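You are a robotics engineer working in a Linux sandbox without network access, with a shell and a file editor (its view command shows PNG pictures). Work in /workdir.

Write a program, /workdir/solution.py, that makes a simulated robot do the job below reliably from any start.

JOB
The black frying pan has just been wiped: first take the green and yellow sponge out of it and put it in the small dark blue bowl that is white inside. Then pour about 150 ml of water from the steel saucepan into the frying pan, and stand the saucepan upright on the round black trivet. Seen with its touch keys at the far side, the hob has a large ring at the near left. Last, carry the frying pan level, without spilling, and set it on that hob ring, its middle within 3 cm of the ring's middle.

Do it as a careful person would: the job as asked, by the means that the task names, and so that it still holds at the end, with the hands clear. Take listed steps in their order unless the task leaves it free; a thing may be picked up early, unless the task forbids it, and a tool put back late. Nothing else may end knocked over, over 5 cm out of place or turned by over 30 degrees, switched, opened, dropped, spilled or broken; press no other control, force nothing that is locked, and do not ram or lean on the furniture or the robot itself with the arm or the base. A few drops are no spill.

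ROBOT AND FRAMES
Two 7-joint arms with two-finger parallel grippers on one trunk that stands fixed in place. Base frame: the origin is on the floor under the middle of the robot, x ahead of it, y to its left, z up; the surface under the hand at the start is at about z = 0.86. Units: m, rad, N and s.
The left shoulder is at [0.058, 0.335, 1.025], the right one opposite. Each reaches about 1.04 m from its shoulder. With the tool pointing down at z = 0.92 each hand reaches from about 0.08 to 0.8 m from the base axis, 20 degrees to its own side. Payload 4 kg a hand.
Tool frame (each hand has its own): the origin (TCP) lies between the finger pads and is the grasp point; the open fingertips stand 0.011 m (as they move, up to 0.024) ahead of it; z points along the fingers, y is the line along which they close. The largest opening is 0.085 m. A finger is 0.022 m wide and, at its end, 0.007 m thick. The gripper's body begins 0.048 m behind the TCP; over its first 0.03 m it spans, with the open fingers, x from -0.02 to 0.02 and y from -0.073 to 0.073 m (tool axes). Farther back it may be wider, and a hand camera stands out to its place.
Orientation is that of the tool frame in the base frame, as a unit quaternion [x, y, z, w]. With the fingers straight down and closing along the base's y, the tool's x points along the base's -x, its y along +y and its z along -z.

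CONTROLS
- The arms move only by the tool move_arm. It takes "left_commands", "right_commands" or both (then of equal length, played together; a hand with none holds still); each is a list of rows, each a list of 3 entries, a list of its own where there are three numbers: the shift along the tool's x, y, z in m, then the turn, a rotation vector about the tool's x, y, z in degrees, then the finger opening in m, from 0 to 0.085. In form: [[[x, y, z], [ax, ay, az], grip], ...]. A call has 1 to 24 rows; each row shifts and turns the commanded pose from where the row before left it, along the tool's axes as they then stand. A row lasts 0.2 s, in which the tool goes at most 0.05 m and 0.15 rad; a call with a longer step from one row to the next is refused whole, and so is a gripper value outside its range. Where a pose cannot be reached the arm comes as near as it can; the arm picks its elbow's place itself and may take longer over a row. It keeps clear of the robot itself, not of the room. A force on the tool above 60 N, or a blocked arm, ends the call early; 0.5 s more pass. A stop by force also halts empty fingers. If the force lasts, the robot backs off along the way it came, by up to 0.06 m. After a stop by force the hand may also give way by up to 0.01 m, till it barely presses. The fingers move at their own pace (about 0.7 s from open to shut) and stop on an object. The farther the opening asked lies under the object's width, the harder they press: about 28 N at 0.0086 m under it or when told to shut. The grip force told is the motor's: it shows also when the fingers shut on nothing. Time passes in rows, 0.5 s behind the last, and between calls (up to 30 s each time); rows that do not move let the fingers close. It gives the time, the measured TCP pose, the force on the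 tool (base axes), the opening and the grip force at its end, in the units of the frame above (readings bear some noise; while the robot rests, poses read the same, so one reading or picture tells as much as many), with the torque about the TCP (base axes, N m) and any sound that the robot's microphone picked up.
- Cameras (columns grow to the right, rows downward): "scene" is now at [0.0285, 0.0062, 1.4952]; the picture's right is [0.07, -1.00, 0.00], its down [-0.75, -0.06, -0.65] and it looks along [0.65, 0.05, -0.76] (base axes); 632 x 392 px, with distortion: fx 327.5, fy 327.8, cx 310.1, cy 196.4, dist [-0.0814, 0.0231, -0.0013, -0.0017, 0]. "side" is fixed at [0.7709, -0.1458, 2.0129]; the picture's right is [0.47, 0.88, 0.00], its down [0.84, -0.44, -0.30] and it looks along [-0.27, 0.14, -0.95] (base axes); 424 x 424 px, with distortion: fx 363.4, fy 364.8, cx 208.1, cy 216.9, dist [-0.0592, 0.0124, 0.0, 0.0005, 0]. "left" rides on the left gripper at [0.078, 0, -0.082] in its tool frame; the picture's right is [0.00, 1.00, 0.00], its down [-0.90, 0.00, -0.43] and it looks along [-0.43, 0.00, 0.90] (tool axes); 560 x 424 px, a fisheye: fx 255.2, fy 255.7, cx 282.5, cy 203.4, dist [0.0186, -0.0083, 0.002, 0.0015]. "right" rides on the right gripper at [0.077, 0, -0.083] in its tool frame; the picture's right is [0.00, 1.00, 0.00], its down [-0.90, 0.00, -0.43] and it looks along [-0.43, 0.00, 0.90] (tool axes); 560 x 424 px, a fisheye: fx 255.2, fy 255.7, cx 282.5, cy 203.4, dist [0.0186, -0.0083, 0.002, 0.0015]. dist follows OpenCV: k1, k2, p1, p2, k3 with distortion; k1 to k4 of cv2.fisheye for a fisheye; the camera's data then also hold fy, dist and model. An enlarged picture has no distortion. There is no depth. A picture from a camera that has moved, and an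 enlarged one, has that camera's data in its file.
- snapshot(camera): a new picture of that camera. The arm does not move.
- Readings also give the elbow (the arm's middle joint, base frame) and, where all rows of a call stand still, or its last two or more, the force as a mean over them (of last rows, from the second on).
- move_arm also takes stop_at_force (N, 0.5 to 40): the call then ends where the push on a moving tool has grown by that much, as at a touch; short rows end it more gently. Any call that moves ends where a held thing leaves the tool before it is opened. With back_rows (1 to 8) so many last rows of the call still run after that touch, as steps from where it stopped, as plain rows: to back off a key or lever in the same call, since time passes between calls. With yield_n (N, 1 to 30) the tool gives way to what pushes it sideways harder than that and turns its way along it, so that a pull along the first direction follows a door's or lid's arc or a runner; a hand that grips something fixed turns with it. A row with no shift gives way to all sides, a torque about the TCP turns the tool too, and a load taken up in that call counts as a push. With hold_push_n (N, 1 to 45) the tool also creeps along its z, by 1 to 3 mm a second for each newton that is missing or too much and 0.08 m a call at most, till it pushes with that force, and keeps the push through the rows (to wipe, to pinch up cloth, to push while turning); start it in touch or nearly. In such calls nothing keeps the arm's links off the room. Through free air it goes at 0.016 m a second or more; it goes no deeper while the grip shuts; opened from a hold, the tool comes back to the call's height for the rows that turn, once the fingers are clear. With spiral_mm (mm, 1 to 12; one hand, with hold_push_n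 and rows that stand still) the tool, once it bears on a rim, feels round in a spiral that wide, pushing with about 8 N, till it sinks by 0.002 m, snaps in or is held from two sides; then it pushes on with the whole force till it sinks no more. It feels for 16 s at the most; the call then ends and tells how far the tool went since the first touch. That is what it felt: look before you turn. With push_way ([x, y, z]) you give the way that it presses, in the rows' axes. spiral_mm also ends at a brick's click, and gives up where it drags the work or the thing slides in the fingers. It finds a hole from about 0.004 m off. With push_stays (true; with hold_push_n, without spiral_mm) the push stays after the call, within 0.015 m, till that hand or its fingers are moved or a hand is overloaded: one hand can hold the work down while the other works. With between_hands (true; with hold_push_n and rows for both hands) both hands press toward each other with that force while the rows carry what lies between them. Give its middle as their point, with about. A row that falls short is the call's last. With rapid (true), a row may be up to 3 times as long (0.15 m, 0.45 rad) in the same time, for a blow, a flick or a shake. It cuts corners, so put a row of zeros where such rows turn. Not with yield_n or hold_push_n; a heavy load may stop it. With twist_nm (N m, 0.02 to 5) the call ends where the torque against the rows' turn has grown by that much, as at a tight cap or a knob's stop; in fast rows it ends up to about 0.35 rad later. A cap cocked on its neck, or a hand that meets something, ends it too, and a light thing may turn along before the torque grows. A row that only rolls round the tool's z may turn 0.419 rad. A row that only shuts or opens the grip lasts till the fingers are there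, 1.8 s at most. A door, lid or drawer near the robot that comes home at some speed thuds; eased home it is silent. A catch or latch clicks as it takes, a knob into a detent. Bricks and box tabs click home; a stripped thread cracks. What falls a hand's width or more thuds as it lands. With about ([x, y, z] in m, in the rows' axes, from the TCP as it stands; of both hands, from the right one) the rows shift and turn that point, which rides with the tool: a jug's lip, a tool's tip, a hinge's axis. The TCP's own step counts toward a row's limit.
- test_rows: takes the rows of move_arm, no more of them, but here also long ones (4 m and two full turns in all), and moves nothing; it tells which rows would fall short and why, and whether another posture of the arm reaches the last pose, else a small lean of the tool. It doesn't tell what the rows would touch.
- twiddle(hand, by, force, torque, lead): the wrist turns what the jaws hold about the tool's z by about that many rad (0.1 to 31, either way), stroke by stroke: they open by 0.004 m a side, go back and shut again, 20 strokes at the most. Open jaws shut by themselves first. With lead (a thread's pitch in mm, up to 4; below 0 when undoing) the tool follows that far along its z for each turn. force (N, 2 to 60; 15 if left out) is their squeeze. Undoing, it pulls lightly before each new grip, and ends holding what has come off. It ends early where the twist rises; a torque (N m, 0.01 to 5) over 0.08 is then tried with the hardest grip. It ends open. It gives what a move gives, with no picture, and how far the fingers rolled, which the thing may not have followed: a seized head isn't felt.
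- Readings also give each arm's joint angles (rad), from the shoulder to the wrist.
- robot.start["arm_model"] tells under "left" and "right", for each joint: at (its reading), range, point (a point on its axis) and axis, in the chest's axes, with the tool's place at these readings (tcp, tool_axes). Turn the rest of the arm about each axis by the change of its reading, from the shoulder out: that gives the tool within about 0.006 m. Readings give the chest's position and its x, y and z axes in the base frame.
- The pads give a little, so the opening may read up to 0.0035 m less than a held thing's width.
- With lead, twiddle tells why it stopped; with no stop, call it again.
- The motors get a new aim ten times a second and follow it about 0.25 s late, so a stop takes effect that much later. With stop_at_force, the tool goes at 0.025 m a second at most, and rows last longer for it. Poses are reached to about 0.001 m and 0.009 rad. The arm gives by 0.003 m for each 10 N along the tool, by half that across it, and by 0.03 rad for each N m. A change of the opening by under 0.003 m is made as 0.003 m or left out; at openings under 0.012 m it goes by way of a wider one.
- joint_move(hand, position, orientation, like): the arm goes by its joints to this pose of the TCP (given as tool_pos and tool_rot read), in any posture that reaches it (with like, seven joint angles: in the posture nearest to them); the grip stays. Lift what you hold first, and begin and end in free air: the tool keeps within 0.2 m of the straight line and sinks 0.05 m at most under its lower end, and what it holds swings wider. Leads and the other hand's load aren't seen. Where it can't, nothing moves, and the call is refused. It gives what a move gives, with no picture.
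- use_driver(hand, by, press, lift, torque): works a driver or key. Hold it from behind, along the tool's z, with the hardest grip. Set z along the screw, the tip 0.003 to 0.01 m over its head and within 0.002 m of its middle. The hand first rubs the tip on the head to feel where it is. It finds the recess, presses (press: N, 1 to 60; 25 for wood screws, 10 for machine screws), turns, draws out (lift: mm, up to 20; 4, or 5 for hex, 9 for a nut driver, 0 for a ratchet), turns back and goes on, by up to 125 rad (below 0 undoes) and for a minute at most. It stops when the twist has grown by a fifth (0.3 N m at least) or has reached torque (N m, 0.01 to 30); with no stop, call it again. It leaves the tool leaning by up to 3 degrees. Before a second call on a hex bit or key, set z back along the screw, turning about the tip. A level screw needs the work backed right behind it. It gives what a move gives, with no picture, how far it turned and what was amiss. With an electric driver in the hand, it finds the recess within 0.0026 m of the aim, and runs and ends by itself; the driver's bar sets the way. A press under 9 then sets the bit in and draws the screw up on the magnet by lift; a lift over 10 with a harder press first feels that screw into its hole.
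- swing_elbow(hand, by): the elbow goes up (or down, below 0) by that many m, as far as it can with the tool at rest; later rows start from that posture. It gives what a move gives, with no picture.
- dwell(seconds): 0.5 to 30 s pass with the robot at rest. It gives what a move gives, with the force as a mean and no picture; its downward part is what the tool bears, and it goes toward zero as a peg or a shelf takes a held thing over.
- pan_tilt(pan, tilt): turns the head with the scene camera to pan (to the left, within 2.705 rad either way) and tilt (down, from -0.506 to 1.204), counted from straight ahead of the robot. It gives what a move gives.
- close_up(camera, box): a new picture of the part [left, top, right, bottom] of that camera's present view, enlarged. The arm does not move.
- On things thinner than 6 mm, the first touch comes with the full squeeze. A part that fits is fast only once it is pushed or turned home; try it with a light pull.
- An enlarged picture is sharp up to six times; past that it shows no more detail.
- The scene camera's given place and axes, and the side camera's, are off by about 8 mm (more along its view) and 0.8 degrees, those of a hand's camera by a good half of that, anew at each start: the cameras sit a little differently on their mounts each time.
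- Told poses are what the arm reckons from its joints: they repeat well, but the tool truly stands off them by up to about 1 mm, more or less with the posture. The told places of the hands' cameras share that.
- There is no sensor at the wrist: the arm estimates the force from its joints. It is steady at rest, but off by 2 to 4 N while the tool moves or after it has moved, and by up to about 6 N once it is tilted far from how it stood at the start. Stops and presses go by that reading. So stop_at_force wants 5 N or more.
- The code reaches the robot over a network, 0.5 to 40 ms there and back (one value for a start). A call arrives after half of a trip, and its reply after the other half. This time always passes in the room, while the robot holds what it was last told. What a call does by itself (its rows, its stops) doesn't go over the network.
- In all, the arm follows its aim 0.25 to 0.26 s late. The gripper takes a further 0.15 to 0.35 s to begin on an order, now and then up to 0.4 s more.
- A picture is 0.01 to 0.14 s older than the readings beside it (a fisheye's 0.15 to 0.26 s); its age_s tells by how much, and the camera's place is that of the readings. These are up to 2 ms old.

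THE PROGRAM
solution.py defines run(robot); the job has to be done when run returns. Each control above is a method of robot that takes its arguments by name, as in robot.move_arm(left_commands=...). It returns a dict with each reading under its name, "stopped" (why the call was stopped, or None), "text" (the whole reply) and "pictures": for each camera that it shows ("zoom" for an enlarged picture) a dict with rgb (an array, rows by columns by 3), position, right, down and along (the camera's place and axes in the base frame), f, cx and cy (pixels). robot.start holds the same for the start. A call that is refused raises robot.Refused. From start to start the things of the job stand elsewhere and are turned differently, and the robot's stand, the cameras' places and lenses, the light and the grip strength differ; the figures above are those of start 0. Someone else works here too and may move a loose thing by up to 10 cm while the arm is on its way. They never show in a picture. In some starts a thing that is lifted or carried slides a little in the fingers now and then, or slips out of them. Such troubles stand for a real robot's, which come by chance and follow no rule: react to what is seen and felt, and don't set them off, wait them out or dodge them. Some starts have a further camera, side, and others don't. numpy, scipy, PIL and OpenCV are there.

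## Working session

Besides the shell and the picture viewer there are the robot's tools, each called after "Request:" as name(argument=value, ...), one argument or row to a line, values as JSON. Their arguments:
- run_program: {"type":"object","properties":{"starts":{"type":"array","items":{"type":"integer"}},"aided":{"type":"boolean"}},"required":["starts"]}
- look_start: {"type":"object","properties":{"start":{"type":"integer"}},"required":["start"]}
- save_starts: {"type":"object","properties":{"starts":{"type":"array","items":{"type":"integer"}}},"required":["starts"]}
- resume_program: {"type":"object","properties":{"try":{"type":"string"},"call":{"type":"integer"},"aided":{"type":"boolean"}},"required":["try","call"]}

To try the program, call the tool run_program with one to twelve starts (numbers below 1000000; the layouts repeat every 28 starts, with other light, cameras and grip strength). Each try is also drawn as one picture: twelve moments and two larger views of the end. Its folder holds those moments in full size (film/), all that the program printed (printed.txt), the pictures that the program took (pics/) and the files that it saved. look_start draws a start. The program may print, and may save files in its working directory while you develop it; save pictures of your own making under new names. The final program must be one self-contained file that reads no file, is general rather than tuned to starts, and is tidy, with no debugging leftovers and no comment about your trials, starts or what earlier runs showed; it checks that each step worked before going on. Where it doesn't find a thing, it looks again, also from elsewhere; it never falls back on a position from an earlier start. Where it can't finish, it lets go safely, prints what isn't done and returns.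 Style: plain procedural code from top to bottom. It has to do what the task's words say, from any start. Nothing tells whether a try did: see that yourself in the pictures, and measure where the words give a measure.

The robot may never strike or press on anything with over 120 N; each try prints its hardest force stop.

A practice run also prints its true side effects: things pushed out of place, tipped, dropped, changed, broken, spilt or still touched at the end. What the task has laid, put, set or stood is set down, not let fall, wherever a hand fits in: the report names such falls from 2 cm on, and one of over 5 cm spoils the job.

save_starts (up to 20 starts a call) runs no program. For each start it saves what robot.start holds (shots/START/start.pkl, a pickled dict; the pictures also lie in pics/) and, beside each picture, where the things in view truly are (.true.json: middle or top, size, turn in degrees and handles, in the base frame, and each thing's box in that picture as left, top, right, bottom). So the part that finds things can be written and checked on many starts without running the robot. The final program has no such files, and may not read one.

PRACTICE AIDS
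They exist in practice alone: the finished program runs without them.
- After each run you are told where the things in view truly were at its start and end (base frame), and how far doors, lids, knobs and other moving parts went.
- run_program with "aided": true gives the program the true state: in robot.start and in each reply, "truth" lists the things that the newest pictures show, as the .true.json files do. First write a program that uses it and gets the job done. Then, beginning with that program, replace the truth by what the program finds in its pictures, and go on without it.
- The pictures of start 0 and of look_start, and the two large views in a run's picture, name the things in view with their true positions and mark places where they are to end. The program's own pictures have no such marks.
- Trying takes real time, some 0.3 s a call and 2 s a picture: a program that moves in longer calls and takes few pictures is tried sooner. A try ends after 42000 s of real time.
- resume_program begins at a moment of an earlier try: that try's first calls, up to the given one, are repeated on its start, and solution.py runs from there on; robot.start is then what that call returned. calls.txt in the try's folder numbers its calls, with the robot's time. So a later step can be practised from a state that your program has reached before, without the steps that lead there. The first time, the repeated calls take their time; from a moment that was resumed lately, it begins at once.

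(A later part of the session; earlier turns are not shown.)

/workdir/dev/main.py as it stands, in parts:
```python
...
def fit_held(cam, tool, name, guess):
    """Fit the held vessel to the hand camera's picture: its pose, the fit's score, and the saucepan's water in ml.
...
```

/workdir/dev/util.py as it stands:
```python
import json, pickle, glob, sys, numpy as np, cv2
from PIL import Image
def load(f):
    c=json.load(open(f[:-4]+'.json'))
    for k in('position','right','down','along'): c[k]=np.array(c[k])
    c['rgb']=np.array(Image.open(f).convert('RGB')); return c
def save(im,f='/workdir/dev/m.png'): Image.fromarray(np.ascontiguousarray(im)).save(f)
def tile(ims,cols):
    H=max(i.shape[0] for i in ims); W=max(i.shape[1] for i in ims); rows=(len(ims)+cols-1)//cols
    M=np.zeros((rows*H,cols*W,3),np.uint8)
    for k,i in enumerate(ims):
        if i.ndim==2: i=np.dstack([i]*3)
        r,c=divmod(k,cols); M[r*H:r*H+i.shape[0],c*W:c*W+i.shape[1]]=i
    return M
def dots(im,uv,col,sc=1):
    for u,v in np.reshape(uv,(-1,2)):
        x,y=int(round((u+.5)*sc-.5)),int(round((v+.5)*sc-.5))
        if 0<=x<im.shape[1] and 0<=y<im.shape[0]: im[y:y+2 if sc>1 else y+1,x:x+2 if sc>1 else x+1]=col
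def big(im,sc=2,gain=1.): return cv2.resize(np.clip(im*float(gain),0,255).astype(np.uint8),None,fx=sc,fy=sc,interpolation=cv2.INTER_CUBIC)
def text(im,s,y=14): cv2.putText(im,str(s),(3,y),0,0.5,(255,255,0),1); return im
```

```bash
cd /workdir; ls runs/020_start88 runs/020_start88/film; cat runs/020_start88/calls.txt | cut -c1-150 | head -100; nproc; free -g
```

```text
runs/020_start88:
calls.txt
film
film.png
log.pkl
log.txt
pics
printed.txt
solution.py
zoom.pkl

runs/020_start88/film:
00_0s.png
01_17s.png
02_35s.png
03_51s.png
04_62s.png
05_79s.png
06_95s.png
07_114s.png
08_123s.png
09_139s.png
10_158s.png
11_159s.png
1 7.7 s joint_move
2 16.8 s joint_move
3 17.9 s pan_tilt
4 17.9 s snapshot
5 28.1 s joint_move
6 28.1 s snapshot
7 30.2 s move_arm
8 30.2 s snapshot
9 33.0 s move_arm
10 34.9 s move_arm
11 36.6 s move_arm
12 38.5 s move_arm
13 43.6 s move_arm
14 43.6 s snapshot
15 47.5 s move_arm
16 51.4 s move_arm
17 53.5 s move_arm
18 55.6 s move_arm
19 57.4 s move_arm
20 57.4 s snapshot
21 57.6 s snapshot
22 61.3 s joint_move
23 62.3 s pan_tilt
24 62.3 s snapshot
25 68.2 s joint_move
26 68.2 s snapshot
27 70.6 s move_arm
28 70.7 s snapshot
29 73.7 s move_arm
30 76.2 s move_arm
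31 78.9 s joint_move
32 78.9 s snapshot
33 80.9 s move_arm
34 81.0 s snapshot
35 84.2 s move_arm
36 85.9 s move_arm
37 87.9 s move_arm
38 89.0 s dwell
39 89.0 s snapshot
40 95.1 s move_arm
41 100.0 s move_arm
42 101.7 s move_arm
43 102.8 s dwell
44 102.8 s snapshot
45 108.0 s move_arm
46 112.1 s move_arm
47 114.2 s move_arm
48 115.7 s dwell
49 115.7 s snapshot
50 119.9 s move_arm
51 121.9 s dwell
52 121.9 s snapshot
53 123.0 s snapshot
54 123.0 s snapshot
55 125.5 s move_arm
56 125.5 s close_up
57 125.5 s close_up
58 127.7 s move_arm
59 127.7 s close_up
60 127.7 s close_up
61 130.6 s move_arm
62 130.6 s close_up
63 130.6 s close_up
64 132.7 s move_arm
65 132.7 s close_up
66 132.8 s close_up
67 134.9 s move_arm
68 134.9 s close_up
69 134.9 s close_up
70 137.2 s move_arm
71 137.2 s close_up
72 137.3 s close_up
73 138.6 s move_arm
74 138.6 s close_up
75 138.6 s close_up
76 139.9 s move_arm
77 140.0 s close_up
78 140.0 s close_up
79 143.5 s move_arm
80 143.5 s close_up
81 143.6 s close_up
82 146.1 s dwell
83 146.1 s close_up
84 146.1 s close_up
85 148.6 s dwell
86 148.6 s close_up
87 148.7 s close_up
88 148.7 s snapshot
89 149.8 s snapshot
90 149.9 s snapshot
91 152.6 s move_arm
92 152.6 s close_up
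93 152.6 s close_up
94 154.3 s move_arm
95 154.3 s close_up
96 154.4 s close_up
97 156.4 s dwell
98 156.4 s close_up
99 156.4 s close_up
100 158.4 s dwell
2
               total        used        free      shared  buff/cache   available
Mem:               3           0           3           0           0           3
Swap:              0           0           0
```

View /workdir/runs/020_start88/film.png

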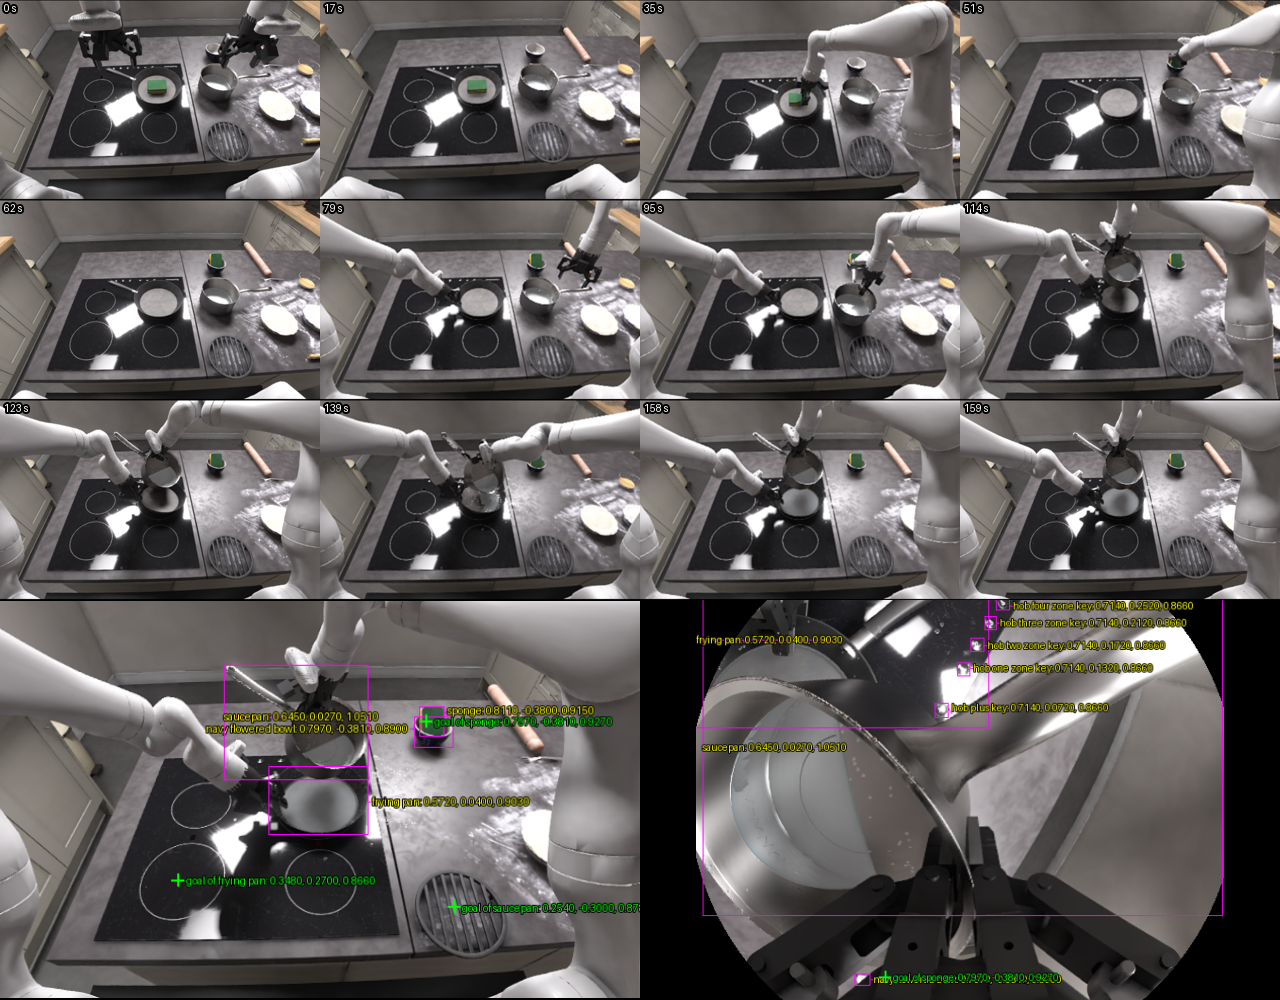

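```bash
cd /workdir; cat runs/020_start88/printed.txt; for s in 58 60 61 64 65 68 86 88 89 92 96; do echo == $s; grep "held" runs/020_start$s/log.txt | cut -c1-150; done
```

```text
real 2446
== 58
  #11 t 85 held saucepan score 0.40 change 10.2 mm 1.3 deg z 75 tilt 1.3 true 3 foot 0.884 w 0.004 fz -10.2 ml 409 brim 42.6
  #12 t 99 held saucepan score 0.51 change 5.1 mm 1.5 deg z 70 tilt 1.5 true 2 foot 0.927 w 0.004 fz -10.0 ml 402 brim 42.9
  #13 t 112 held saucepan score 0.52 change 10.2 mm 1.3 deg z 70 tilt 23.8 true 24 foot 0.917 w 0.004 fz -10.2 ml 432 brim 41.5
  #14 t 117 held saucepan score 0.46 change 8.1 mm 0.3 deg z 72 tilt 35.8 true 37 foot 0.899 w 0.0035 fz -10.2 ml 417 brim 42.2
  #17 t 135 held saucepan score 0.47 change 2.8 mm 0.2 deg z 72 tilt 30.1 true 31 foot 0.919 w 0.004 fz -9.2 ml 283 brim 49.6
== 60
  #11 t 88 held saucepan score 0.37 change 5.6 mm 2.6 deg z 66 tilt 2.6 true 3 foot 0.885 w 0.004 fz -11.0 ml 211 brim 54.7
  #12 t 102 held saucepan score 0.43 change 8.7 mm 4.8 deg z 67 tilt 4.8 true 6 foot 0.907 w 0.004 fz -12.8 ml 466 brim 40.0
  #13 t 115 held saucepan score 0.47 change 1.9 mm 0.7 deg z 67 tilt 24.8 true 25 foot 0.925 w 0.0036 fz -11.9 ml 457 brim 40.4
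  #14 t 120 held saucepan score 0.41 change 1.0 mm 0.4 deg z 67 tilt 34.8 true 35 foot 0.896 w 0.0036 fz -11.9 ml 474 brim 39.7
  #17 t 145 held saucepan score 0.45 change 1.8 mm 0.2 deg z 68 tilt 29.9 true 30 foot 0.917 w 0.0036 fz -9.7 ml 351 brim 45.6
== 61
  #11 t 88 held saucepan score 0.39 change 7.2 mm 3.3 deg z 71 tilt 3.3 true 3 foot 0.887 w 0.0036 fz -9.7 ml 240 brim 52.5
  #12 t 102 held saucepan score 0.45 change 8.7 mm 4.5 deg z 65 tilt 4.5 true 5 foot 0.912 w 0.0036 fz -9.6 ml 396 brim 43.2
  #13 t 116 held saucepan score 0.45 change 2.1 mm 0.1 deg z 67 tilt 24.9 true 26 foot 0.919 w 0.0036 fz -9.4 ml 428 brim 41.7
  #14 t 121 held saucepan score 0.37 change 1.6 mm 0.6 deg z 65 tilt 36.3 true 36 foot 0.881 w 0.0036 fz -9.9 ml 408 brim 42.6
  #17 t 147 held saucepan score 0.42 change 1.4 mm 0.4 deg z 67 tilt 29.8 true 30 foot 0.915 w 0.0036 fz -9.0 ml 285 brim 49.5
== 64
  #11 t 84 held saucepan score 0.41 change 9.8 mm 1.0 deg z 74 tilt 1.0 true 3 foot 0.886 w 0.0036 fz -10.3 ml 503 brim 38.5
  #12 t 98 held saucepan score 0.50 change 2.0 mm 0.7 deg z 73 tilt 0.7 true 2 foot 0.928 w 0.0036 fz -11.4 ml 483 brim 39.3
  #13 t 112 held saucepan score 0.50 change 2.3 mm 0.9 deg z 72 tilt 25.8 true 27 foot 0.926 w 0.0036 fz -8.8 ml 461 brim 40.3
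  #14 t 117 held saucepan score 0.46 change 3.6 mm 1.2 deg z 71 tilt 35.4 true 36 foot 0.891 w 0.0036 fz -7.6 ml 469 brim 39.9
  #17 t 152 held saucepan score 0.45 change 1.2 mm 0.5 deg z 72 tilt 30.5 true 31 foot 0.917 w 0.0036 fz -8.0 ml 327 brim 46.9
== 65
  #11 t 87 held saucepan score 0.38 change 9.8 mm 2.1 deg z 68 tilt 2.1 true 3 foot 0.884 w 0.0048 fz -8.0 ml 226 brim 53.6
  #12 t 101 held saucepan score 0.42 change 10.5 mm 4.8 deg z 63 tilt 4.8 true 6 foot 0.909 w 0.0052 fz -9.6 ml 378 brim 44.1
  #13 t 114 held saucepan score 0.42 change 4.5 mm 0.9 deg z 64 tilt 24.3 true 25 foot 0.919 w 0.0048 fz -9.0 ml 417 brim 42.2
  #14 t 120 held saucepan score 0.32 change 5.2 mm 0.1 deg z 63 tilt 36.2 true 36 foot 0.892 w 0.0044 fz -10.9 ml 397 brim 43.2
  #17 t 146 held saucepan score 0.34 change 2.0 mm 0.5 deg z 64 tilt 30.5 true 31 foot 0.913 w 0.0044 fz -7.8 ml 267 brim 50.6
== 68
  #11 t 87 held saucepan score 0.43 change 12.6 mm 3.2 deg z 79 tilt 3.2 true 3 foot 0.886 w 0.0036 fz -10.3 ml 239 brim 52.6
  #12 t 101 held saucepan score 0.54 change 14.6 mm 5.9 deg z 77 tilt 5.9 true 7 foot 0.907 w 0.0047 fz -12.5 ml 371 brim 44.5
  #13 t 115 held saucepan score 0.61 change 1.7 mm 0.2 deg z 78 tilt 24.8 true 26 foot 0.926 w 0.0047 fz -9.9 ml 401 brim 43.0
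  #14 t 121 held saucepan score 0.55 change 2.2 mm 0.4 deg z 78 tilt 36.6 true 38 foot 0.893 w 0.0047 fz -12.8 ml 377 brim 44.2
  #17 t 141 held saucepan score 0.56 change 1.9 mm 0.5 deg z 78 tilt 30.4 true 31 foot 0.918 w 0.0047 fz -9.2 ml 241 brim 52.4
== 86
  #11 t 88 held saucepan score 0.42 change 7.0 mm 1.8 deg z 74 tilt 1.8 true 3 foot 0.885 w 0.0034 fz -11.1 ml 209 brim 54.9
  #12 t 103 held saucepan score 0.50 change 6.7 mm 3.6 deg z 70 tilt 3.6 true 4 foot 0.921 w 0.0034 fz -10.4 ml 330 brim 46.7
  #13 t 116 held saucepan score 0.44 change 3.0 mm 0.8 deg z 69 tilt 25.8 true 26 foot 0.925 w 0.0034 fz -7.1 ml 371 brim 44.5
  #14 t 122 held saucepan score 0.38 change 0.9 mm 0.3 deg z 71 tilt 38.2 true 39 foot 0.89 w 0.0034 fz -8.9 ml 347 brim 45.8
  #17 t 141 held saucepan score 0.44 change 1.8 mm 0.6 deg z 71 tilt 30.5 true 31 foot 0.918 w 0.0034 fz -7.1 ml 219 brim 54.1
== 88
  #11 t 89 held saucepan score 0.39 change 5.4 mm 2.5 deg z 68 tilt 2.5 true 3 foot 0.886 w 0.0035 fz -9.4 ml 220 brim 54.0
  #12 t 103 held saucepan score 0.43 change 7.4 mm 3.9 deg z 63 tilt 3.9 true 5 foot 0.909 w 0.0039 fz -11.3 ml 351 brim 45.6
  #13 t 116 held saucepan score 0.44 change 1.6 mm 0.3 deg z 64 tilt 25.3 true 26 foot 0.918 w 0.0035 fz -7.5 ml 377 brim 44.2
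  #14 t 122 held saucepan score 0.33 change 2.4 mm 1.2 deg z 63 tilt 39.4 true 40 foot 0.882 w 0.0035 fz -7.9 ml 365 brim 44.8
  #17 t 149 held saucepan score 0.39 change 1.1 mm 0.4 deg z 63 tilt 29.9 true 31 foot 0.91 w 0.0035 fz -5.5 ml 233 brim 53.0
== 89
  #11 t 88 held saucepan score 0.38 change 3.6 mm 2.9 deg z 72 tilt 2.9 true 3 foot 0.885 w 0.0038 fz -12.3 ml 343 brim 46.0
  #12 t 101 held saucepan score 0.45 change 6.0 mm 4.0 deg z 68 tilt 4.0 true 6 foot 0.912 w 0.0038 fz -12.8 ml 466 brim 40.0
  #13 t 115 held saucepan score 0.45 change 1.1 mm 0.3 deg z 69 tilt 24.9 true 26 foot 0.918 w 0.0038 fz -10.9 ml 455 brim 40.5
  #14 t 120 held saucepan score 0.40 change 1.7 mm 0.6 deg z 68 tilt 35.0 true 36 foot 0.885 w 0.0035 fz -11.1 ml 468 brim 40.0
  #17 t 143 held saucepan score 0.41 change 2.1 mm 0.8 deg z 68 tilt 30.8 true 32 foot 0.91 w 0.0035 fz -9.5 ml 328 brim 46.9
== 92
  #10 t 84 held saucepan score 0.39 change 8.6 mm 3.2 deg z 77 tilt 3.2 true 3 foot 0.886 w 0.0041 fz -10.3 ml 323 brim 47.2
  #11 t 98 held saucepan score 0.44 change 7.8 mm 4.9 deg z 70 tilt 4.9 true 6 foot 0.914 w 0.0041 fz -11.5 ml 449 brim 40.8
  #12 t 109 held saucepan score 0.49 change 0.3 mm 0.2 deg z 71 tilt 25.0 true 26 foot 0.926 w 0.0036 fz -12.3 ml 456 brim 40.5
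  #13 t 114 held saucepan score 0.42 change 1.3 mm 0.3 deg z 70 tilt 34.7 true 35 foot 0.887 w 0.0036 fz -9.5 ml 455 brim 40.5
  #16 t 132 held saucepan score 0.45 change 2.1 mm 0.5 deg z 70 tilt 30.4 true 31 foot 0.917 w 0.0036 fz -10.4 ml 259 brim 51.2
== 96
  #11 t 87 held saucepan score 0.41 change 12.9 mm 1.2 deg z 82 tilt 1.2 true 3 foot 0.885 w 0.0043 fz -8.1 ml 250 brim 51.8
  #12 t 101 held saucepan score 0.56 change 5.6 mm 4.2 deg z 78 tilt 4.2 true 4 foot 0.927 w 0.0043 fz -7.8 ml 365 brim 44.8
  #13 t 114 held saucepan score 0.56 change 1.1 mm 0.5 deg z 78 tilt 25.2 true 25 foot 0.934 w 0.0043 fz -7.8 ml 374 brim 44.4
  #14 t 120 held saucepan score 0.50 change 1.1 mm 1.2 deg z 80 tilt 37.4 true 38 foot 0.904 w 0.0041 fz -9.0 ml 388 brim 43.6
  #17 t 139 held saucepan score 0.52 change 2.0 mm 1.0 deg z 79 tilt 31.0 true 31 foot 0.925 w 0.0041 fz -7.7 ml 258 brim 51.3
```

```bash
cd /workdir; grep -h "plan saucepan" runs/0*/log.txt runs/0*/printed.txt | cut -c1-45 | sort | uniq -c; grep -v "play\|handle\|zoom" runs/020_start56/log.txt | cut -c1-170 | tail -14; ls -d runs/*_start{29,32,63,67}
```

```text
     56   plan saucepan_route ((-35, 1, 0, 0), 0.0, [
      5   plan saucepan_route ((-35, 1, 12, -20), 0.6
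      2   plan saucepan_route ((-35, 1, 12, 0), 0.4, 
      2   plan saucepan_route ((-35, 1, 22, 0), 0.73,
      3   plan saucepan_route ((-62, -1, -12, 20), 1.
     12   plan saucepan_route ((35, -1, -12, 20), 0.6
     16   plan saucepan_route ((35, -1, 0, 0), 0.0, [
      4   plan saucepan_route ((35, 1, 12, 0), 0.4, [
      4   plan saucepan_route ((35, 1, 22, 0), 0.73, 
      1   plan saucepan_route ((48, -1, -12, 20), 1.1
     14   plan saucepan_route None 0.0s
      1   plan saucepan_route None 0.5s
  feel t 69.7 False left 0.6 mm [1.8, 0.6, 1.2] None
  grip 0.0 0.0036 35.6 [-0.094, 0.581, -0.094, 1.742, -0.7, 0.796, 0.229]
  plan saucepan_route ((-35, 1, 0, 0), 0.0, [0.0, 0.4, -0.0, 1.2, 0.0, 1.5, -0.7]) 0.0s
  #9 right saucepan [('0.57', [0, -4]), ('0.20', [-121, -19])] 
  plan saucepan_route ((-35, 1, 0, 0), 0.0, [0.1, 0.4, -0.0, 1.3, 0.0, 1.4, -0.7]) 0.0s
  #10 right saucepan [('0.55', [-2, -5]), ('0.28', [-9, 32])] 
  feel t 79.7 False left 0.8 mm [-1.9, 1.4, 0.0] None
  grip 0.0 0.0039 35.5 [0.042, 0.506, -0.035, 1.581, -0.007, 1.038, -0.681]
  #11 t 85 held saucepan score 0.40 change 8.4 mm 0.6 deg z 75 tilt 0.6 true 3 foot 0.884 w 0.0039 fz -8.3 ml 452 brim 40.6
While pouring the water and standing the saucepan on the trivet: the arm fell short.
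While letting go: stopped in row 9 (right hand): the held thing left the tool; the commanded pose is now the measured one.
  grip 0.04 0.0399 0.1 [0.03, 0.541, -0.267, 1.377, 0.127, 1.232, 0.133]
While letting go: stopped in row 8 (left hand): the held thing left the tool; the commanded pose is now the measured one.
real 1015
runs/014_start29
runs/014_start32
runs/015_start29
runs/015_start32
runs/016_start29
runs/016_start32
runs/017_start29
runs/018_start63
runs/018_start67
```

```bash
cd /workdir; for d in runs/*_start{29,32,63,67}; do echo == $d; f=$d/log.txt; [ -f $f ] || f=$d/printed.txt; grep "held\|While\|grip 0.0 \|feel" $f | cut -c1-135 | awk '!/tilt (3[3-9]|[4-6][0-9])/' | head -32; done
```

```text
== runs/014_start29
  feel t 31.3 False left 0.5 mm [0.3, 0.2, 0.5] None
  feel t 49.8 False left 2.3 mm [2.7, -3.7, -0.1] None
While pouring the water and standing the saucepan on the trivet: the saucepan is out of reach.
While pouring the water and standing the saucepan on the trivet: the saucepan is out of reach.
While pouring the water and standing the saucepan on the trivet: the saucepan is out of reach.
While pouring the water and standing the saucepan on the trivet: the saucepan is out of reach.
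While pouring the water and standing the saucepan on the trivet: the saucepan is out of reach.
== runs/015_start29
  feel t 29.8 False left 0.6 mm [0.7, -0.1, -0.4] None
  feel t 47.7 False left 1.0 mm [3.8, -3.0, -0.7] None
  feel t 72.2 False left 0.9 mm [0.1, 0.1, 0.2] None
  grip 0.0 0.0048 24.0 [0.145, 0.901, 0.04, 0.848, 0.138, 1.258, -0.805]
  #10 held saucepan score 0.42 change 13.5 mm 8.0 deg tilt 8.0 true 3 w 0.004
  #12 held saucepan score 0.45 change 4.4 mm 4.6 deg tilt 4.6 true 10 w 0.004
  #13 held saucepan score 0.45 change 8.4 mm 6.2 deg tilt 22.3 true 37 w 0.0048
  #14 held saucepan score 0.47 change 3.9 mm 1.0 deg tilt 21.4 true 37 w 0.0048
  #15 held saucepan score 0.47 change 6.6 mm 1.1 deg tilt 21.7 true 37 w 0.0048
While pouring the water and standing the saucepan on the trivet: cannot see the water in the saucepan.
  feel t 125.9 True left 18.5 mm [-2.1, -1.0, -7.1] stopped in row 8 (right hand): the force on the tool changed by as much as was aske
  feel t 150.2 False left 0.8 mm [0.6, 1.5, -1.0] None
  grip 0.0 0.0044 23.0 [0.145, 0.897, 0.051, 0.852, 0.124, 1.26, -0.796]
  #19 held saucepan score 0.43 change 13.2 mm 8.3 deg tilt 8.3 true 3 w 0.004
  #21 held saucepan score 0.47 change 5.1 mm 5.1 deg tilt 5.1 true 10 w 0.004
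While pouring the water and standing the saucepan on the trivet: cannot see the water in the saucepan.
  feel t 204.2 True left 6.9 mm [-0.4, -0.2, -7.6] stopped in row 9 (right hand): the force on the tool changed by as much as was asked
  feel t 227.0 False left 0.7 mm [0.3, 1.6, -0.5] None
  grip 0.0 0.0044 22.9 [0.141, 0.897, 0.04, 0.855, 0.134, 1.258, -0.785]
  #28 held saucepan score 0.46 change 5.5 mm 0.8 deg tilt 0.8 true 3 w 0.004
  #30 held saucepan score 0.38 change 12.3 mm 7.4 deg tilt 7.4 true 4 w 0.0048
While pouring the water and standing the saucepan on the trivet: cannot see the water in the saucepan.
  feel t 279.8 True left 11.6 mm [1.7, 1.0, -8.2] stopped in row 9 (right hand): the force on the tool changed by as much as was asked;
  feel t 303.4 False left 0.8 mm [1.4, 1.9, -1.0] None
  grip 0.0 0.0048 24.0 [0.136, 0.887, 0.03, 0.876, 0.136, 1.237, -0.749]
  #37 held saucepan score 0.43 change 12.2 mm 7.7 deg tilt 7.7 true 3 w 0.004
  #39 held saucepan score 0.44 change 6.2 mm 4.9 deg tilt 4.9 true 10 w 0.004
  #40 held saucepan score 0.44 change 11.5 mm 7.7 deg tilt 20.4 true 35 w 0.004
  #41 held saucepan score 0.46 change 0.9 mm 0.6 deg tilt 20.1 true 35 w 0.004
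  #42 held saucepan score 0.46 change 1.1 mm 0.6 deg tilt 20.1 true 35 w 0.004
While pouring the water and standing the saucepan on the trivet: cannot see the water in the saucepan.
  feel t 355.9 False left 4.6 mm [1.4, 1.3, -3.0] None
== runs/016_start29
  feel t 29.6 False left 0.7 mm [0.6, 0.1, 0.5] None
  feel t 47.1 False left 2.2 mm [3.0, -3.4, -0.2] None
  feel t 76.0 False left 0.4 mm [2.2, 0.2, -0.1] None
  grip 0.0 0.004 23.0 [0.148, 0.897, 0.056, 0.853, 0.119, 1.258, -0.778]
  #11 t 81 held saucepan score 0.44 change 7.4 mm 0.3 deg z 71 tilt 0.3 true 3 foot 0.886 w 0.004 fz -14.3 ml 482 brim 39.4
  #13 t 93 held saucepan score 0.42 change 2.9 mm 1.7 deg z 68 tilt 1.7 true 3 foot 0.922 w 0.004 fz -10.6 ml 462 brim 40.2
  #14 t 104 held saucepan score 0.45 change 1.0 mm 0.4 deg z 67 tilt 25.3 true 26 foot 0.912 w 0.004 fz -12.1 ml 455 brim 40.5
  #25 t 239 held saucepan score 0.57 change 4.1 mm 0.9 deg z 67 tilt 0.9 true 0 foot 0.892 w 0.004 fz -9.8 ml 308 brim 48.0
  feel t 241.9 True left 15.3 mm [1.5, 0.3, -10.7] stopped in row 6 (right hand): the force on the tool changed by as much as was asked
  feel t 268.5 False left 0.8 mm [1.4, 0.4, -0.6] None
  grip 0.0 0.0036 22.2 [-0.11, 0.59, -0.101, 1.721, -0.684, 0.813, 0.239]
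  #31 t 273 held frying pan score 0.69 change 9.1 mm 0.6 deg z 34 tilt 0.6 true 0 foot 0.884 w 0.0036 fz -6.2 ml 16 brim 79.5
  #32 t 282 held frying pan score 0.74 change 21.1 mm 0.3 deg z 57 tilt 0.3 true 0 foot 0.866 w 0.002 fz -0.1 ml 57 brim 71.5
While setting the frying pan on the ring: the frying pan has slid too far in the fingers.
  feel t 289.9 True left 12.4 mm [2.7, 0.1, -4.2] stopped in row 8 (left hand): the force on the tool changed by as much as was asked; 
  feel t 310.6 False left 1.1 mm [1.2, 0.0, 0.0] None
  grip 0.0 0.0036 23.0 [-0.112, 0.527, -0.129, 1.85, -0.742, 0.679, 0.173]
  #36 t 315 held frying pan score 0.77 change 7.3 mm 1.5 deg z 38 tilt 1.5 true 1 foot 0.881 w 0.004 fz -6.0 ml 26 brim 77.1
  #37 t 324 held frying pan score 0.78 change 2.0 mm 0.6 deg z 37 tilt 0.6 true 1 foot 0.886 w 0.004 fz -4.6 ml 0 brim 80.0
  #38 t 333 held frying pan score 0.77 change 2.2 mm 0.3 deg z 37 tilt 0.3 true 1 foot 0.886 w 0.004 fz -5.2 ml 60 brim 71.0
  feel t 338.2 True left 8.2 mm [2.1, -0.5, -3.7] stopped in row 6 (left hand): the force on the tool changed by as much as was asked; 
== runs/017_start29
== runs/014_start32
  feel t 32.7 False left 1.1 mm [-1.1, 0.0, 0.3] None
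While putting the sponge in the bowl: the bowl is not where it was.
  feel t 57.8 False left 2.4 mm [-2.2, -1.5, 3.4] None
  feel t 84.4 False left 0.9 mm [-2.5, 1.0, -0.6] None
While putting the sponge in the bowl: the sponge slipped out.
  feel t 114.6 False left 0.5 mm [-2.2, 0.7, -0.9] None
While putting the sponge in the bowl: the sponge slipped out.
  feel t 144.4 False left 1.1 mm [0.2, 0.7, 0.3] None
While putting the sponge in the bowl: the sponge slipped out.
  feel t 174.5 False left 1.5 mm [0.2, 0.1, 1.1] None
While putting the sponge in the bowl: the sponge slipped out.
== runs/015_start32
  feel t 31.1 False left 1.1 mm [-1.0, 0.0, -2.9] None
  feel t 49.8 False left 1.4 mm [0.1, 0.6, 2.3] None
  feel t 76.5 False left 0.7 mm [-0.8, 0.9, -1.0] None
  grip 0.0 0.0039 27.4 [-0.11, 0.639, 0.031, 1.342, -0.038, 1.182, -2.377]
  #10 held saucepan score 0.51 change 8.6 mm 0.1 deg tilt 0.1 true 3 w 0.0036
  #12 held saucepan score 0.44 change 5.5 mm 0.9 deg tilt 0.9 true 3 w 0.0036
  #13 held saucepan score 0.55 change 3.2 mm 1.9 deg tilt 26.5 true 27 w 0.0036
While pouring the water and standing the saucepan on the trivet: cannot see the water in the saucepan.
  feel t 137.3 True left 10.9 mm [-1.6, 1.5, -10.0] stopped in row 9 (right hand): the force on the tool changed by as much as was aske
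  feel t 162.7 False left 1.0 mm [0.5, -0.8, 1.7] None
  grip 0.0 0.0039 28.2 [-0.204, 0.435, -0.045, 1.71, -0.007, 0.984, -0.412]
  #20 held saucepan score 0.31 change 14.7 mm 9.3 deg tilt 9.3 true 0 w 0.0073
While pouring the water and standing the saucepan on the trivet: the arm fell short.
== runs/016_start32
  feel t 30.8 False left 0.9 mm [-0.7, 0.4, -3.3] None
  feel t 49.1 False left 0.8 mm [-0.2, 1.5, 1.3] None
  feel t 78.8 False left 0.4 mm [0.7, -0.9, -0.1] None
  grip 0.0 0.0039 28.3 [-0.124, 0.635, 0.012, 1.349, -0.031, 1.173, -2.389]
  #11 t 84 held saucepan score 0.51 change 8.7 mm 2.5 deg z 70 tilt 2.5 true 3 foot 0.886 w 0.0036 fz -10.2 ml 397 brim 43.2
While pouring the water and standing the saucepan on the trivet: the arm fell short.
While letting go: stopped in row 7 (right hand): the held thing left the tool; the commanded pose is now the measured one.
  feel t 123.9 False left 0.5 mm [-0.1, 1.1, -0.3] None
  grip 0.0 0.0048 28.4 [0.066, 0.518, 0.023, 1.555, -0.047, 1.084, -2.293]
  #16 t 129 held saucepan score 0.58 change 32.8 mm 3.0 deg z 101 tilt 3.0 true 3 foot 0.852 w 0.0067 fz -4.6 ml 357 brim 45.2
While pouring the water and standing the saucepan on the trivet: the saucepan has slid too far in the fingers.
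  feel t 132.0 True left 19.7 mm [-0.4, -0.6, -3.6] stopped in row 3 (right hand): the force on the tool changed by as much as was aske
  feel t 166.3 False left 0.6 mm [1.3, 0.2, -3.1] None
  grip 0.0 0.0045 28.6 [0.058, 0.538, 0.01, 1.524, -0.033, 1.101, -2.283]
  #21 t 172 held saucepan score 0.52 change 9.2 mm 4.4 deg z 71 tilt 4.4 true 4 foot 0.886 w 0.0036 fz -8.7 ml 398 brim 43.1
  #23 t 181 held saucepan score 0.43 change 1.6 mm 1.0 deg z 70 tilt 1.0 true 1 foot 0.927 w 0.0036 fz -10.9 ml 407 brim 42.7
  #24 t 191 held saucepan score 0.58 change 5.9 mm 1.7 deg z 74 tilt 26.3 true 27 foot 0.906 w 0.0045 fz -10.3 ml 401 brim 43.0
While pouring the water and standing the saucepan on the trivet: the saucepan has slid too far in the fingers.
  feel t 304.6 True left 4.9 mm [-0.4, 0.9, -4.9] stopped in row 12 (right hand): the force on the tool changed by as much as was asked
  feel t 336.8 False left 1.1 mm [-1.9, 0.3, -1.4] None
  grip 0.0 0.0039 27.8 [0.052, 0.552, 0.007, 1.499, -0.028, 1.11, -2.278]
  #33 t 342 held saucepan score 0.56 change 9.3 mm 5.4 deg z 68 tilt 5.4 true 4 foot 0.887 w 0.0036 fz -9.2 ml 248 brim 51.9
  #35 t 351 held saucepan score 0.39 change 11.7 mm 11.3 deg z 73 tilt 11.3 true 10 foot 0.857 w 0.0053 fz -3.5 ml 129 brim 62.3
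  #36 t 362 held saucepan score 0.31 change 8.5 mm 2.0 deg z 83 tilt 23.0 true 48 foot 0.838 w 0.0048 fz -10.6 ml 2 brim 80.0
  #37 t 366 held saucepan score 0.27 change 8.6 mm 1.9 deg z 84 tilt 23.1 true 48 foot 0.838 w 0.0048 fz -10.5 ml 393 brim 43.4
  #38 t 370 held saucepan score 0.28 change 9.8 mm 2.1 deg z 85 tilt 23.0 true 48 foot 0.838 w 0.0048 fz -10.4 ml 378 brim 44.2
While pouring the water and standing the saucepan on the trivet: cannot make out the saucepan in the fingers.
  feel t 387.9 True left 45.0 mm [1.2, 0.6, 1.0] stopped in row 4 (right hand): the force on the tool changed by as much as was asked; 
While pouring the water and standing the saucepan on the trivet: the saucepan is out of reach.
== runs/018_start63
  feel t 31.7 False left 0.8 mm [0.9, 1.1, 0.8] None
  feel t 51.6 False left 2.8 mm [3.1, 3.0, 2.3] None
  feel t 87.8 False left 0.8 mm [0.0, 0.7, 2.3] None
  grip 0.0 0.0052 28.2 [-0.208, 0.667, -0.098, 1.375, -0.283, 0.841, 0.895]
  #11 t 93 held saucepan score 0.49 change 13.3 mm 3.0 deg z 73 tilt 3.0 true 3 foot 0.886 w 0.0043 fz -8.4 ml 401 brim 43.0
While pouring the water and standing the saucepan on the trivet: stopped in row 11 (right hand): the held thing left the tool; the comm
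  feel t 142.9 False left 0.6 mm [0.1, 0.6, 2.8] None
  grip 0.0 0.0052 28.0 [0.154, 0.606, 0.045, 1.477, 0.274, 0.754, -0.792]
  #16 t 148 held saucepan score 0.45 change 16.2 mm 3.2 deg z 87 tilt 3.2 true 3 foot 0.885 w 0.0043 fz -7.1 ml 394 brim 43.3
While pouring the water and standing the saucepan on the trivet: the saucepan has slid too far in the fingers.
  feel t 151.6 False left 5.0 mm [-2.1, -1.1, 0.8] None
== runs/018_start67
  feel t 34.7 False left 1.6 mm [-0.5, -1.0, 2.3] None
  feel t 54.7 False left 3.6 mm [-0.8, -0.3, 3.5] None
  feel t 80.4 False left 0.9 mm [-0.1, 2.5, 1.7] None
  grip 0.0 0.0035 20.7 [-0.01, 0.595, -0.119, 1.712, -0.684, 0.757, 0.148]
  feel t 93.3 False left 1.5 mm [-1.1, -0.3, -0.2] None
  grip 0.0 0.004 21.1 [-0.051, 0.525, -0.03, 1.55, -0.005, 1.056, -0.588]
  #13 t 98 held saucepan score 0.50 change 26.2 mm 0.9 deg z 99 tilt 0.9 true 0 foot 0.86 w 0.0068 fz -0.9 ml 406 brim 42.7
While pouring the water and standing the saucepan on the trivet: the saucepan has slid too far in the fingers.
  feel t 100.4 True left 27.9 mm [0.7, -2.8, -4.8] stopped in row 3 (right hand): the force on the tool changed by as much as was asked
While pouring the water and standing the saucepan on the trivet: cannot find the frying pan.
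While pouring the water and standing the saucepan on the trivet: cannot find the frying pan.
```

View /workdir/runs/020_start56/film.png

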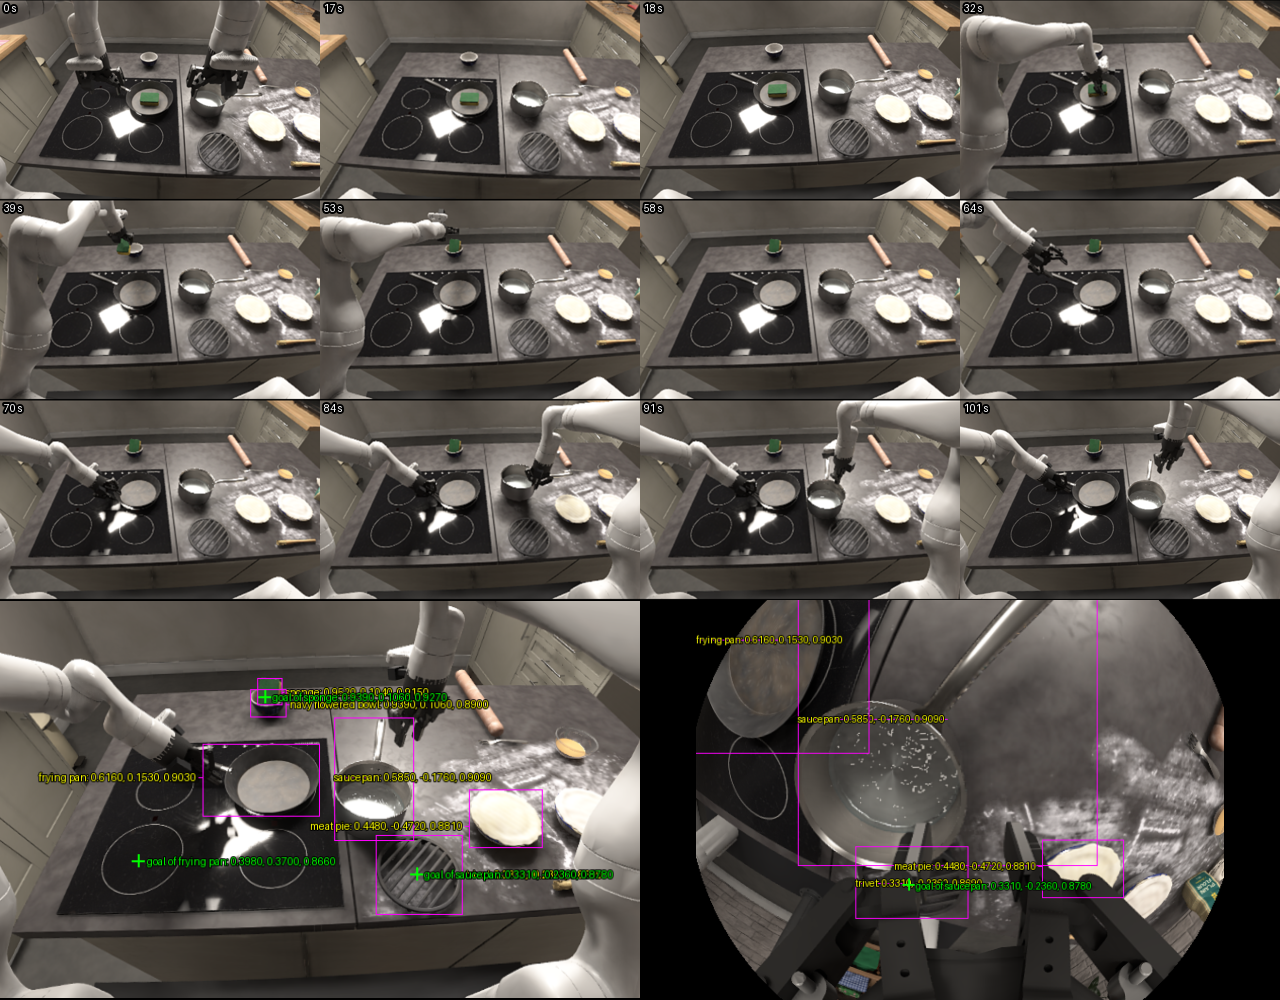

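```bash
cd /workdir; grep "play\|While" runs/020_start56/log.txt | tail -16 | cut -c1-200; sed -n 36,50p runs/020_start56/calls.txt; ls runs/020_start56/film runs/018_start63/film
```

```text
  play left 66.7 real 144 [-1.4, 0.9, 2.1] [-0.7, 0.7, -1.3] 
  play left 69.7 real 147 [1.8, 0.6, 1.2] [-0.7, 0.7, -1.3] 
  play left 71.2 real 149 [2.3, -0.9, 3.9] [-0.8, 0.7, -1.3] 
  play right 76.5 real 158 [1.5, 0.3, 4.8] [0.8, -0.2, 0.8] 
  play right 79.7 real 164 [1.5, 0.4, 4.7] [-1.9, 1.4, 0.0] 
  play right 81.5 real 167 [1.6, 0.5, 4.7] [-0.7, 2.7, -0.7] 
  play right 83.6 real 171 [1.4, 0.5, 4.4] [-0.2, 0.6, -8.4] 
  play right 90.8 real 315 [2.0, 0.9, 4.0] [7.7, -22.8, 9.3] the arm fell short
While pouring the water and standing the saucepan on the trivet: the arm fell short.
  play right 93.2 real 495 [2.1, -1.0, 2.2] [-2.1, -1.5, -0.3] stopped in row 9 (right hand): the held thing left the tool; the commanded pose is now the measured one
While letting go: stopped in row 9 (right hand): the held thing left the tool; the commanded pose is now the measured one.
  play right 94.9 real 616 [1.3, -1.5, 2.4] [-2.9, -0.6, 1.1] 
  play right 97.0 real 756 [0.9, -1.0, 2.3] [0.6, 0.5, -1.0] 
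  play right 98.7 real 879 [1.0, -0.6, 2.6] [-0.1, -1.4, -1.8] 
  play left 100.5 real 1015 [-0.8, 2.0, 1.3] [0.0, -1.2, -1.9] stopped in row 8 (left hand): the held thing left the tool; the commanded pose is now the measured one
While letting go: stopped in row 8 (left hand): the held thing left the tool; the commanded pose is now the measured one.
36 81.5 s move_arm
37 83.6 s move_arm
38 84.6 s dwell
39 84.6 s snapshot
40 90.8 s move_arm
41 93.2 s move_arm
42 94.9 s move_arm
43 97.0 s move_arm
44 98.7 s move_arm
45 100.5 s move_arm
runs/018_start63/film:
00_0s.png
01_16s.png
02_32s.png
03_44s.png
04_57s.png
05_62s.png
06_82s.png
07_97s.png
08_113s.png
09_124s.png
10_147s.png
11_161s.png

runs/020_start56/film:
00_0s.png
01_17s.png
02_18s.png
03_32s.png
04_39s.png
05_53s.png
06_58s.png
07_64s.png
08_70s.png
09_84s.png
10_91s.png
11_101s.png
```

```bash
cd /workdir; cat dev/t9.py; cat > dev/t13.py <<'E'
import sys,time,glob; sys.path.insert(0,'/workdir/dev')
from util import *
exec(open('/workdir/dev/main.py').read())
for d in sorted(glob.glob('runs/020_*'))+['runs/016_start29','runs/016_start32','runs/018_start63']:
    L=pickle.load(open(d+'/log.pkl','rb')); print(d,[l for l in open(d+'/log.txt') if 'saucepan_route' in l][0][22:42]); n=0
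    for i,e in enumerate(L):
        for c in e['calls']:
            if c[0]=='held' and c[1]=='saucepan' and n<4:
                n+=1
                _,name,tool,guess,first=c
                pose,score,ml=fit_held(e['cam'],tool,name,guess)
                nominal=tool@np.linalg.inv(first)
                rel=np.linalg.solve(nominal,pose)
                print('   ',i,'tilt %.0f'%np.degrees(np.arccos(pose[2,2])),'sag',np.round(Rotation.from_matrix(rel[:3,:3]).as_rotvec(degrees=True),1),'grip',np.round(1000*np.linalg.solve(pose,tool[:,3])[:3]),'s %.2f ml %.0f'%(score,ml))
E
time python3 dev/t13.py
```

```text
import sys,pickle,time; sys.path.insert(0,'dev')
from util import *
exec(open('dev/main.py').read())
from multiprocessing import Pool
jobs=[]
for run,hold in (('015_start32',pinch(0.0845,0.068,-1,0,0)),('015_start29',pinch(0.0845,0.068,-1,-12,0))):
  L=pickle.load(open(f'runs/{run}/log.pkl','rb'))
  for i,e in enumerate(L):
    c=[c for c in e['calls'] if c[0]=='held']
    if c and i<24: jobs.append((run,i,e,c[0],hold if (run,i)!=('015_start32',20) else pinch(0.0845,0.068,1,0,0)))
def f(j):
    run,i,e,c,hold=j; cam=e['cam']; tool=c[2]; out='%s %d true %s'%(run[4:],i,[t for t in e['truth'] if t['name']=='saucepan'][0]['tilt'])
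    for dz,sg,pv in ((0,-2.5,0),(-0.012,-2.5,0),(0,4,0),(0,-2.5,8),(-0.008,3,-6)):
        sag=shift([0.0845,0,0.068-dz])@turn('y',sg)@turn('x',pv)@shift([-0.0845,0,-0.068])
        guess=tool@np.linalg.inv(hold)@sag
        pose,sc,ml=fit_held(cam,tool,'saucepan',guess)
        out+=' | %.2f %4.1f %3.0f z%.0f'%(sc,np.degrees(np.arccos(pose[2,2])),ml,1000*np.linalg.solve(pose,tool[:,3])[2])
    return out
cv2.setNumThreads(1)
with Pool() as p: print('\n'.join(p.map(f,jobs)))
runs/020_start56 ((-35, 1, 0, 0), 0.0
    11 tilt 1 sag [-0.3  0.1  0. ] grip [82. -1. 75.] s 0.40 ml 452
runs/020_start58 ((-35, 1, 0, 0), 0.0
    11 tilt 1 sag [-0.3 -1.   0.2] grip [85.  1. 75.] s 0.40 ml 409
    12 tilt 2 sag [-1.3 -2.5  0.2] grip [83.  0. 70.] s 0.51 ml 402
    13 tilt 24 sag [-0.6 -2.5  0.3] grip [82.  0. 70.] s 0.52 ml 432
    14 tilt 36 sag [-0.5 -2.   0.2] grip [83.  1. 72.] s 0.46 ml 417
runs/020_start60 ((-35, 1, 0, 0), 0.0
    11 tilt 3 sag [-1.   2.2  0. ] grip [86. -4. 66.] s 0.37 ml 211
    12 tilt 5 sag [-1.6 -2.4  0.2] grip [85. -4. 67.] s 0.43 ml 466
    13 tilt 25 sag [-1.8 -2.2  0. ] grip [84. -4. 67.] s 0.47 ml 457
    14 tilt 35 sag [-1.2 -2.7  0.1] grip [84. -4. 67.] s 0.41 ml 474
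runs/020_start61 ((-35, 1, 0, 0), 0.0
    11 tilt 3 sag [-1.9  2.6  0. ] grip [90.  0. 71.] s 0.39 ml 240
    12 tilt 4 sag [-0.7 -1.7  0.1] grip [85. -1. 65.] s 0.45 ml 396
    13 tilt 25 sag [-0.4 -1.8  0.2] grip [84. -1. 67.] s 0.45 ml 428
    14 tilt 36 sag [-0.9 -2.6 -0. ] grip [84. -0. 65.] s 0.37 ml 408
runs/020_start64 ((-35, 1, 0, 0), 0.0
    11 tilt 1 sag [-0.4 -0.7 -0. ] grip [82. -0. 74.] s 0.41 ml 503
    12 tilt 1 sag [-0.4 -1.2 -0.1] grip [81. -1. 73.] s 0.50 ml 483
    13 tilt 26 sag [-0.4 -1.7  0.1] grip [81. -1. 72.] s 0.50 ml 461
    14 tilt 35 sag [-0.6 -2.   0.1] grip [81. -1. 71.] s 0.46 ml 469
runs/020_start65 ((-35, 1, 0, 0), 0.0
    11 tilt 2 sag [-0.6  2.1 -0.1] grip [91. -6. 68.] s 0.38 ml 226
    12 tilt 5 sag [-0.1 -3.  -0. ] grip [86. -6. 63.] s 0.42 ml 378
    13 tilt 24 sag [-0.1 -2.5  0. ] grip [85. -6. 64.] s 0.42 ml 417
    14 tilt 36 sag [-0.1 -2.7  0.3] grip [85. -6. 63.] s 0.32 ml 397
runs/020_start68 ((-35, 1, 0, 0), 0.0
    11 tilt 3 sag [-2.   2.7 -0.4] grip [91.  4. 79.] s 0.43 ml 239
    12 tilt 6 sag [-1.4 -3.4 -0.1] grip [85.  4. 77.] s 0.54 ml 371
    13 tilt 25 sag [-1.1 -3.3 -0.1] grip [86.  4. 78.] s 0.61 ml 401
    14 tilt 37 sag [-1.4 -3.2 -0.1] grip [85.  4. 78.] s 0.55 ml 377
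runs/020_start86 ((-35, 1, 0, 0), 0.0
    11 tilt 2 sag [-0.6  1.9  0.1] grip [88. -1. 74.] s 0.42 ml 209
    12 tilt 4 sag [-0.4 -2.   0.2] grip [85. -2. 70.] s 0.50 ml 330
    13 tilt 26 sag [-0.  -2.6 -0.1] grip [86. -2. 69.] s 0.44 ml 371
    14 tilt 38 sag [-0.4 -2.   0.4] grip [85. -2. 71.] s 0.38 ml 347
runs/020_start88 ((-35, 1, 0, 0), 0.0
    11 tilt 3 sag [-0.9  2.6  0. ] grip [86. -1. 68.] s 0.39 ml 220
    12 tilt 4 sag [-0.7 -1.6  0.3] grip [83. -2. 63.] s 0.43 ml 351
    13 tilt 25 sag [-0.8 -1.8  0.1] grip [83. -2. 64.] s 0.44 ml 377
    14 tilt 39 sag [-0.7 -2.6 -0. ] grip [83. -1. 63.] s 0.33 ml 365
runs/020_start89 ((-35, 1, 0, 0), 0.0
    11 tilt 3 sag [ 0.4  3.  -0.1] grip [80. -3. 72.] s 0.38 ml 343
    12 tilt 4 sag [-0.4 -1.3  0.2] grip [79. -5. 68.] s 0.45 ml 466
    13 tilt 25 sag [-0.6 -1.3 -0.1] grip [79. -4. 69.] s 0.45 ml 455
    14 tilt 35 sag [-0.9 -1.9 -0. ] grip [78. -4. 68.] s 0.40 ml 468
runs/020_start92 ((-35, 1, 0, 0), 0.0
    10 tilt 3 sag [0.1 3.3 0.2] grip [89.  1. 77.] s 0.39 ml 323
    11 tilt 5 sag [-1.1 -1.6  0.1] grip [87. -0. 70.] s 0.44 ml 449
    12 tilt 25 sag [-1.4 -1.8 -0.1] grip [87.  0. 71.] s 0.49 ml 456
    13 tilt 35 sag [-0.7 -2.2  0.1] grip [86. -0. 70.] s 0.42 ml 455
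runs/020_start96 ((-35, 1, 0, 0), 0.0
    11 tilt 1 sag [0.1 1.3 0.2] grip [85.  2. 82.] s 0.41 ml 250
    12 tilt 4 sag [-0.9 -3.   0.2] grip [86.  0. 78.] s 0.56 ml 365
    13 tilt 25 sag [-1.3 -3.4  0. ] grip [86.  1. 78.] s 0.56 ml 374
    14 tilt 37 sag [-0.3 -2.6  0.1] grip [85.  2. 80.] s 0.50 ml 388
runs/016_start29 ((35, -1, -12, 20), 
    11 tilt 0 sag [-0.3 -0.1  0.2] grip [88.  5. 71.] s 0.44 ml 482
    13 tilt 2 sag [ 0.1 -1.7  0.1] grip [88.  5. 68.] s 0.42 ml 462
    14 tilt 25 sag [ 0.3 -2.2  0.2] grip [88.  5. 67.] s 0.45 ml 455
    15 tilt 34 sag [ 0.3 -2.4 -0.1] grip [87.  5. 67.] s 0.56 ml 458
runs/016_start32 ((35, -1, 0, 0), 0.0
    11 tilt 2 sag [ 0.7 -2.1 -0.1] grip [81.  1. 70.] s 0.51 ml 397
    16 tilt 3 sag [ 2.3 -1.5 -0. ] grip [ 85.   0. 101.] s 0.58 ml 357
    21 tilt 4 sag [ 3.6 -2.1 -0.2] grip [83. -0. 71.] s 0.52 ml 398
    23 tilt 1 sag [ 2.8 -2.1 -0.1] grip [82. -1. 70.] s 0.43 ml 407
runs/018_start63 ((35, 1, 22, 0), 0.7
    11 tilt 3 sag [ 0.1 -3.  -0.4] grip [80.  4. 73.] s 0.49 ml 401
    16 tilt 3 sag [-1.9  2.3 -0.4] grip [76.  2. 87.] s 0.45 ml 394
real	0m59.246s
user	0m58.949s
sys	0m0.413s
```

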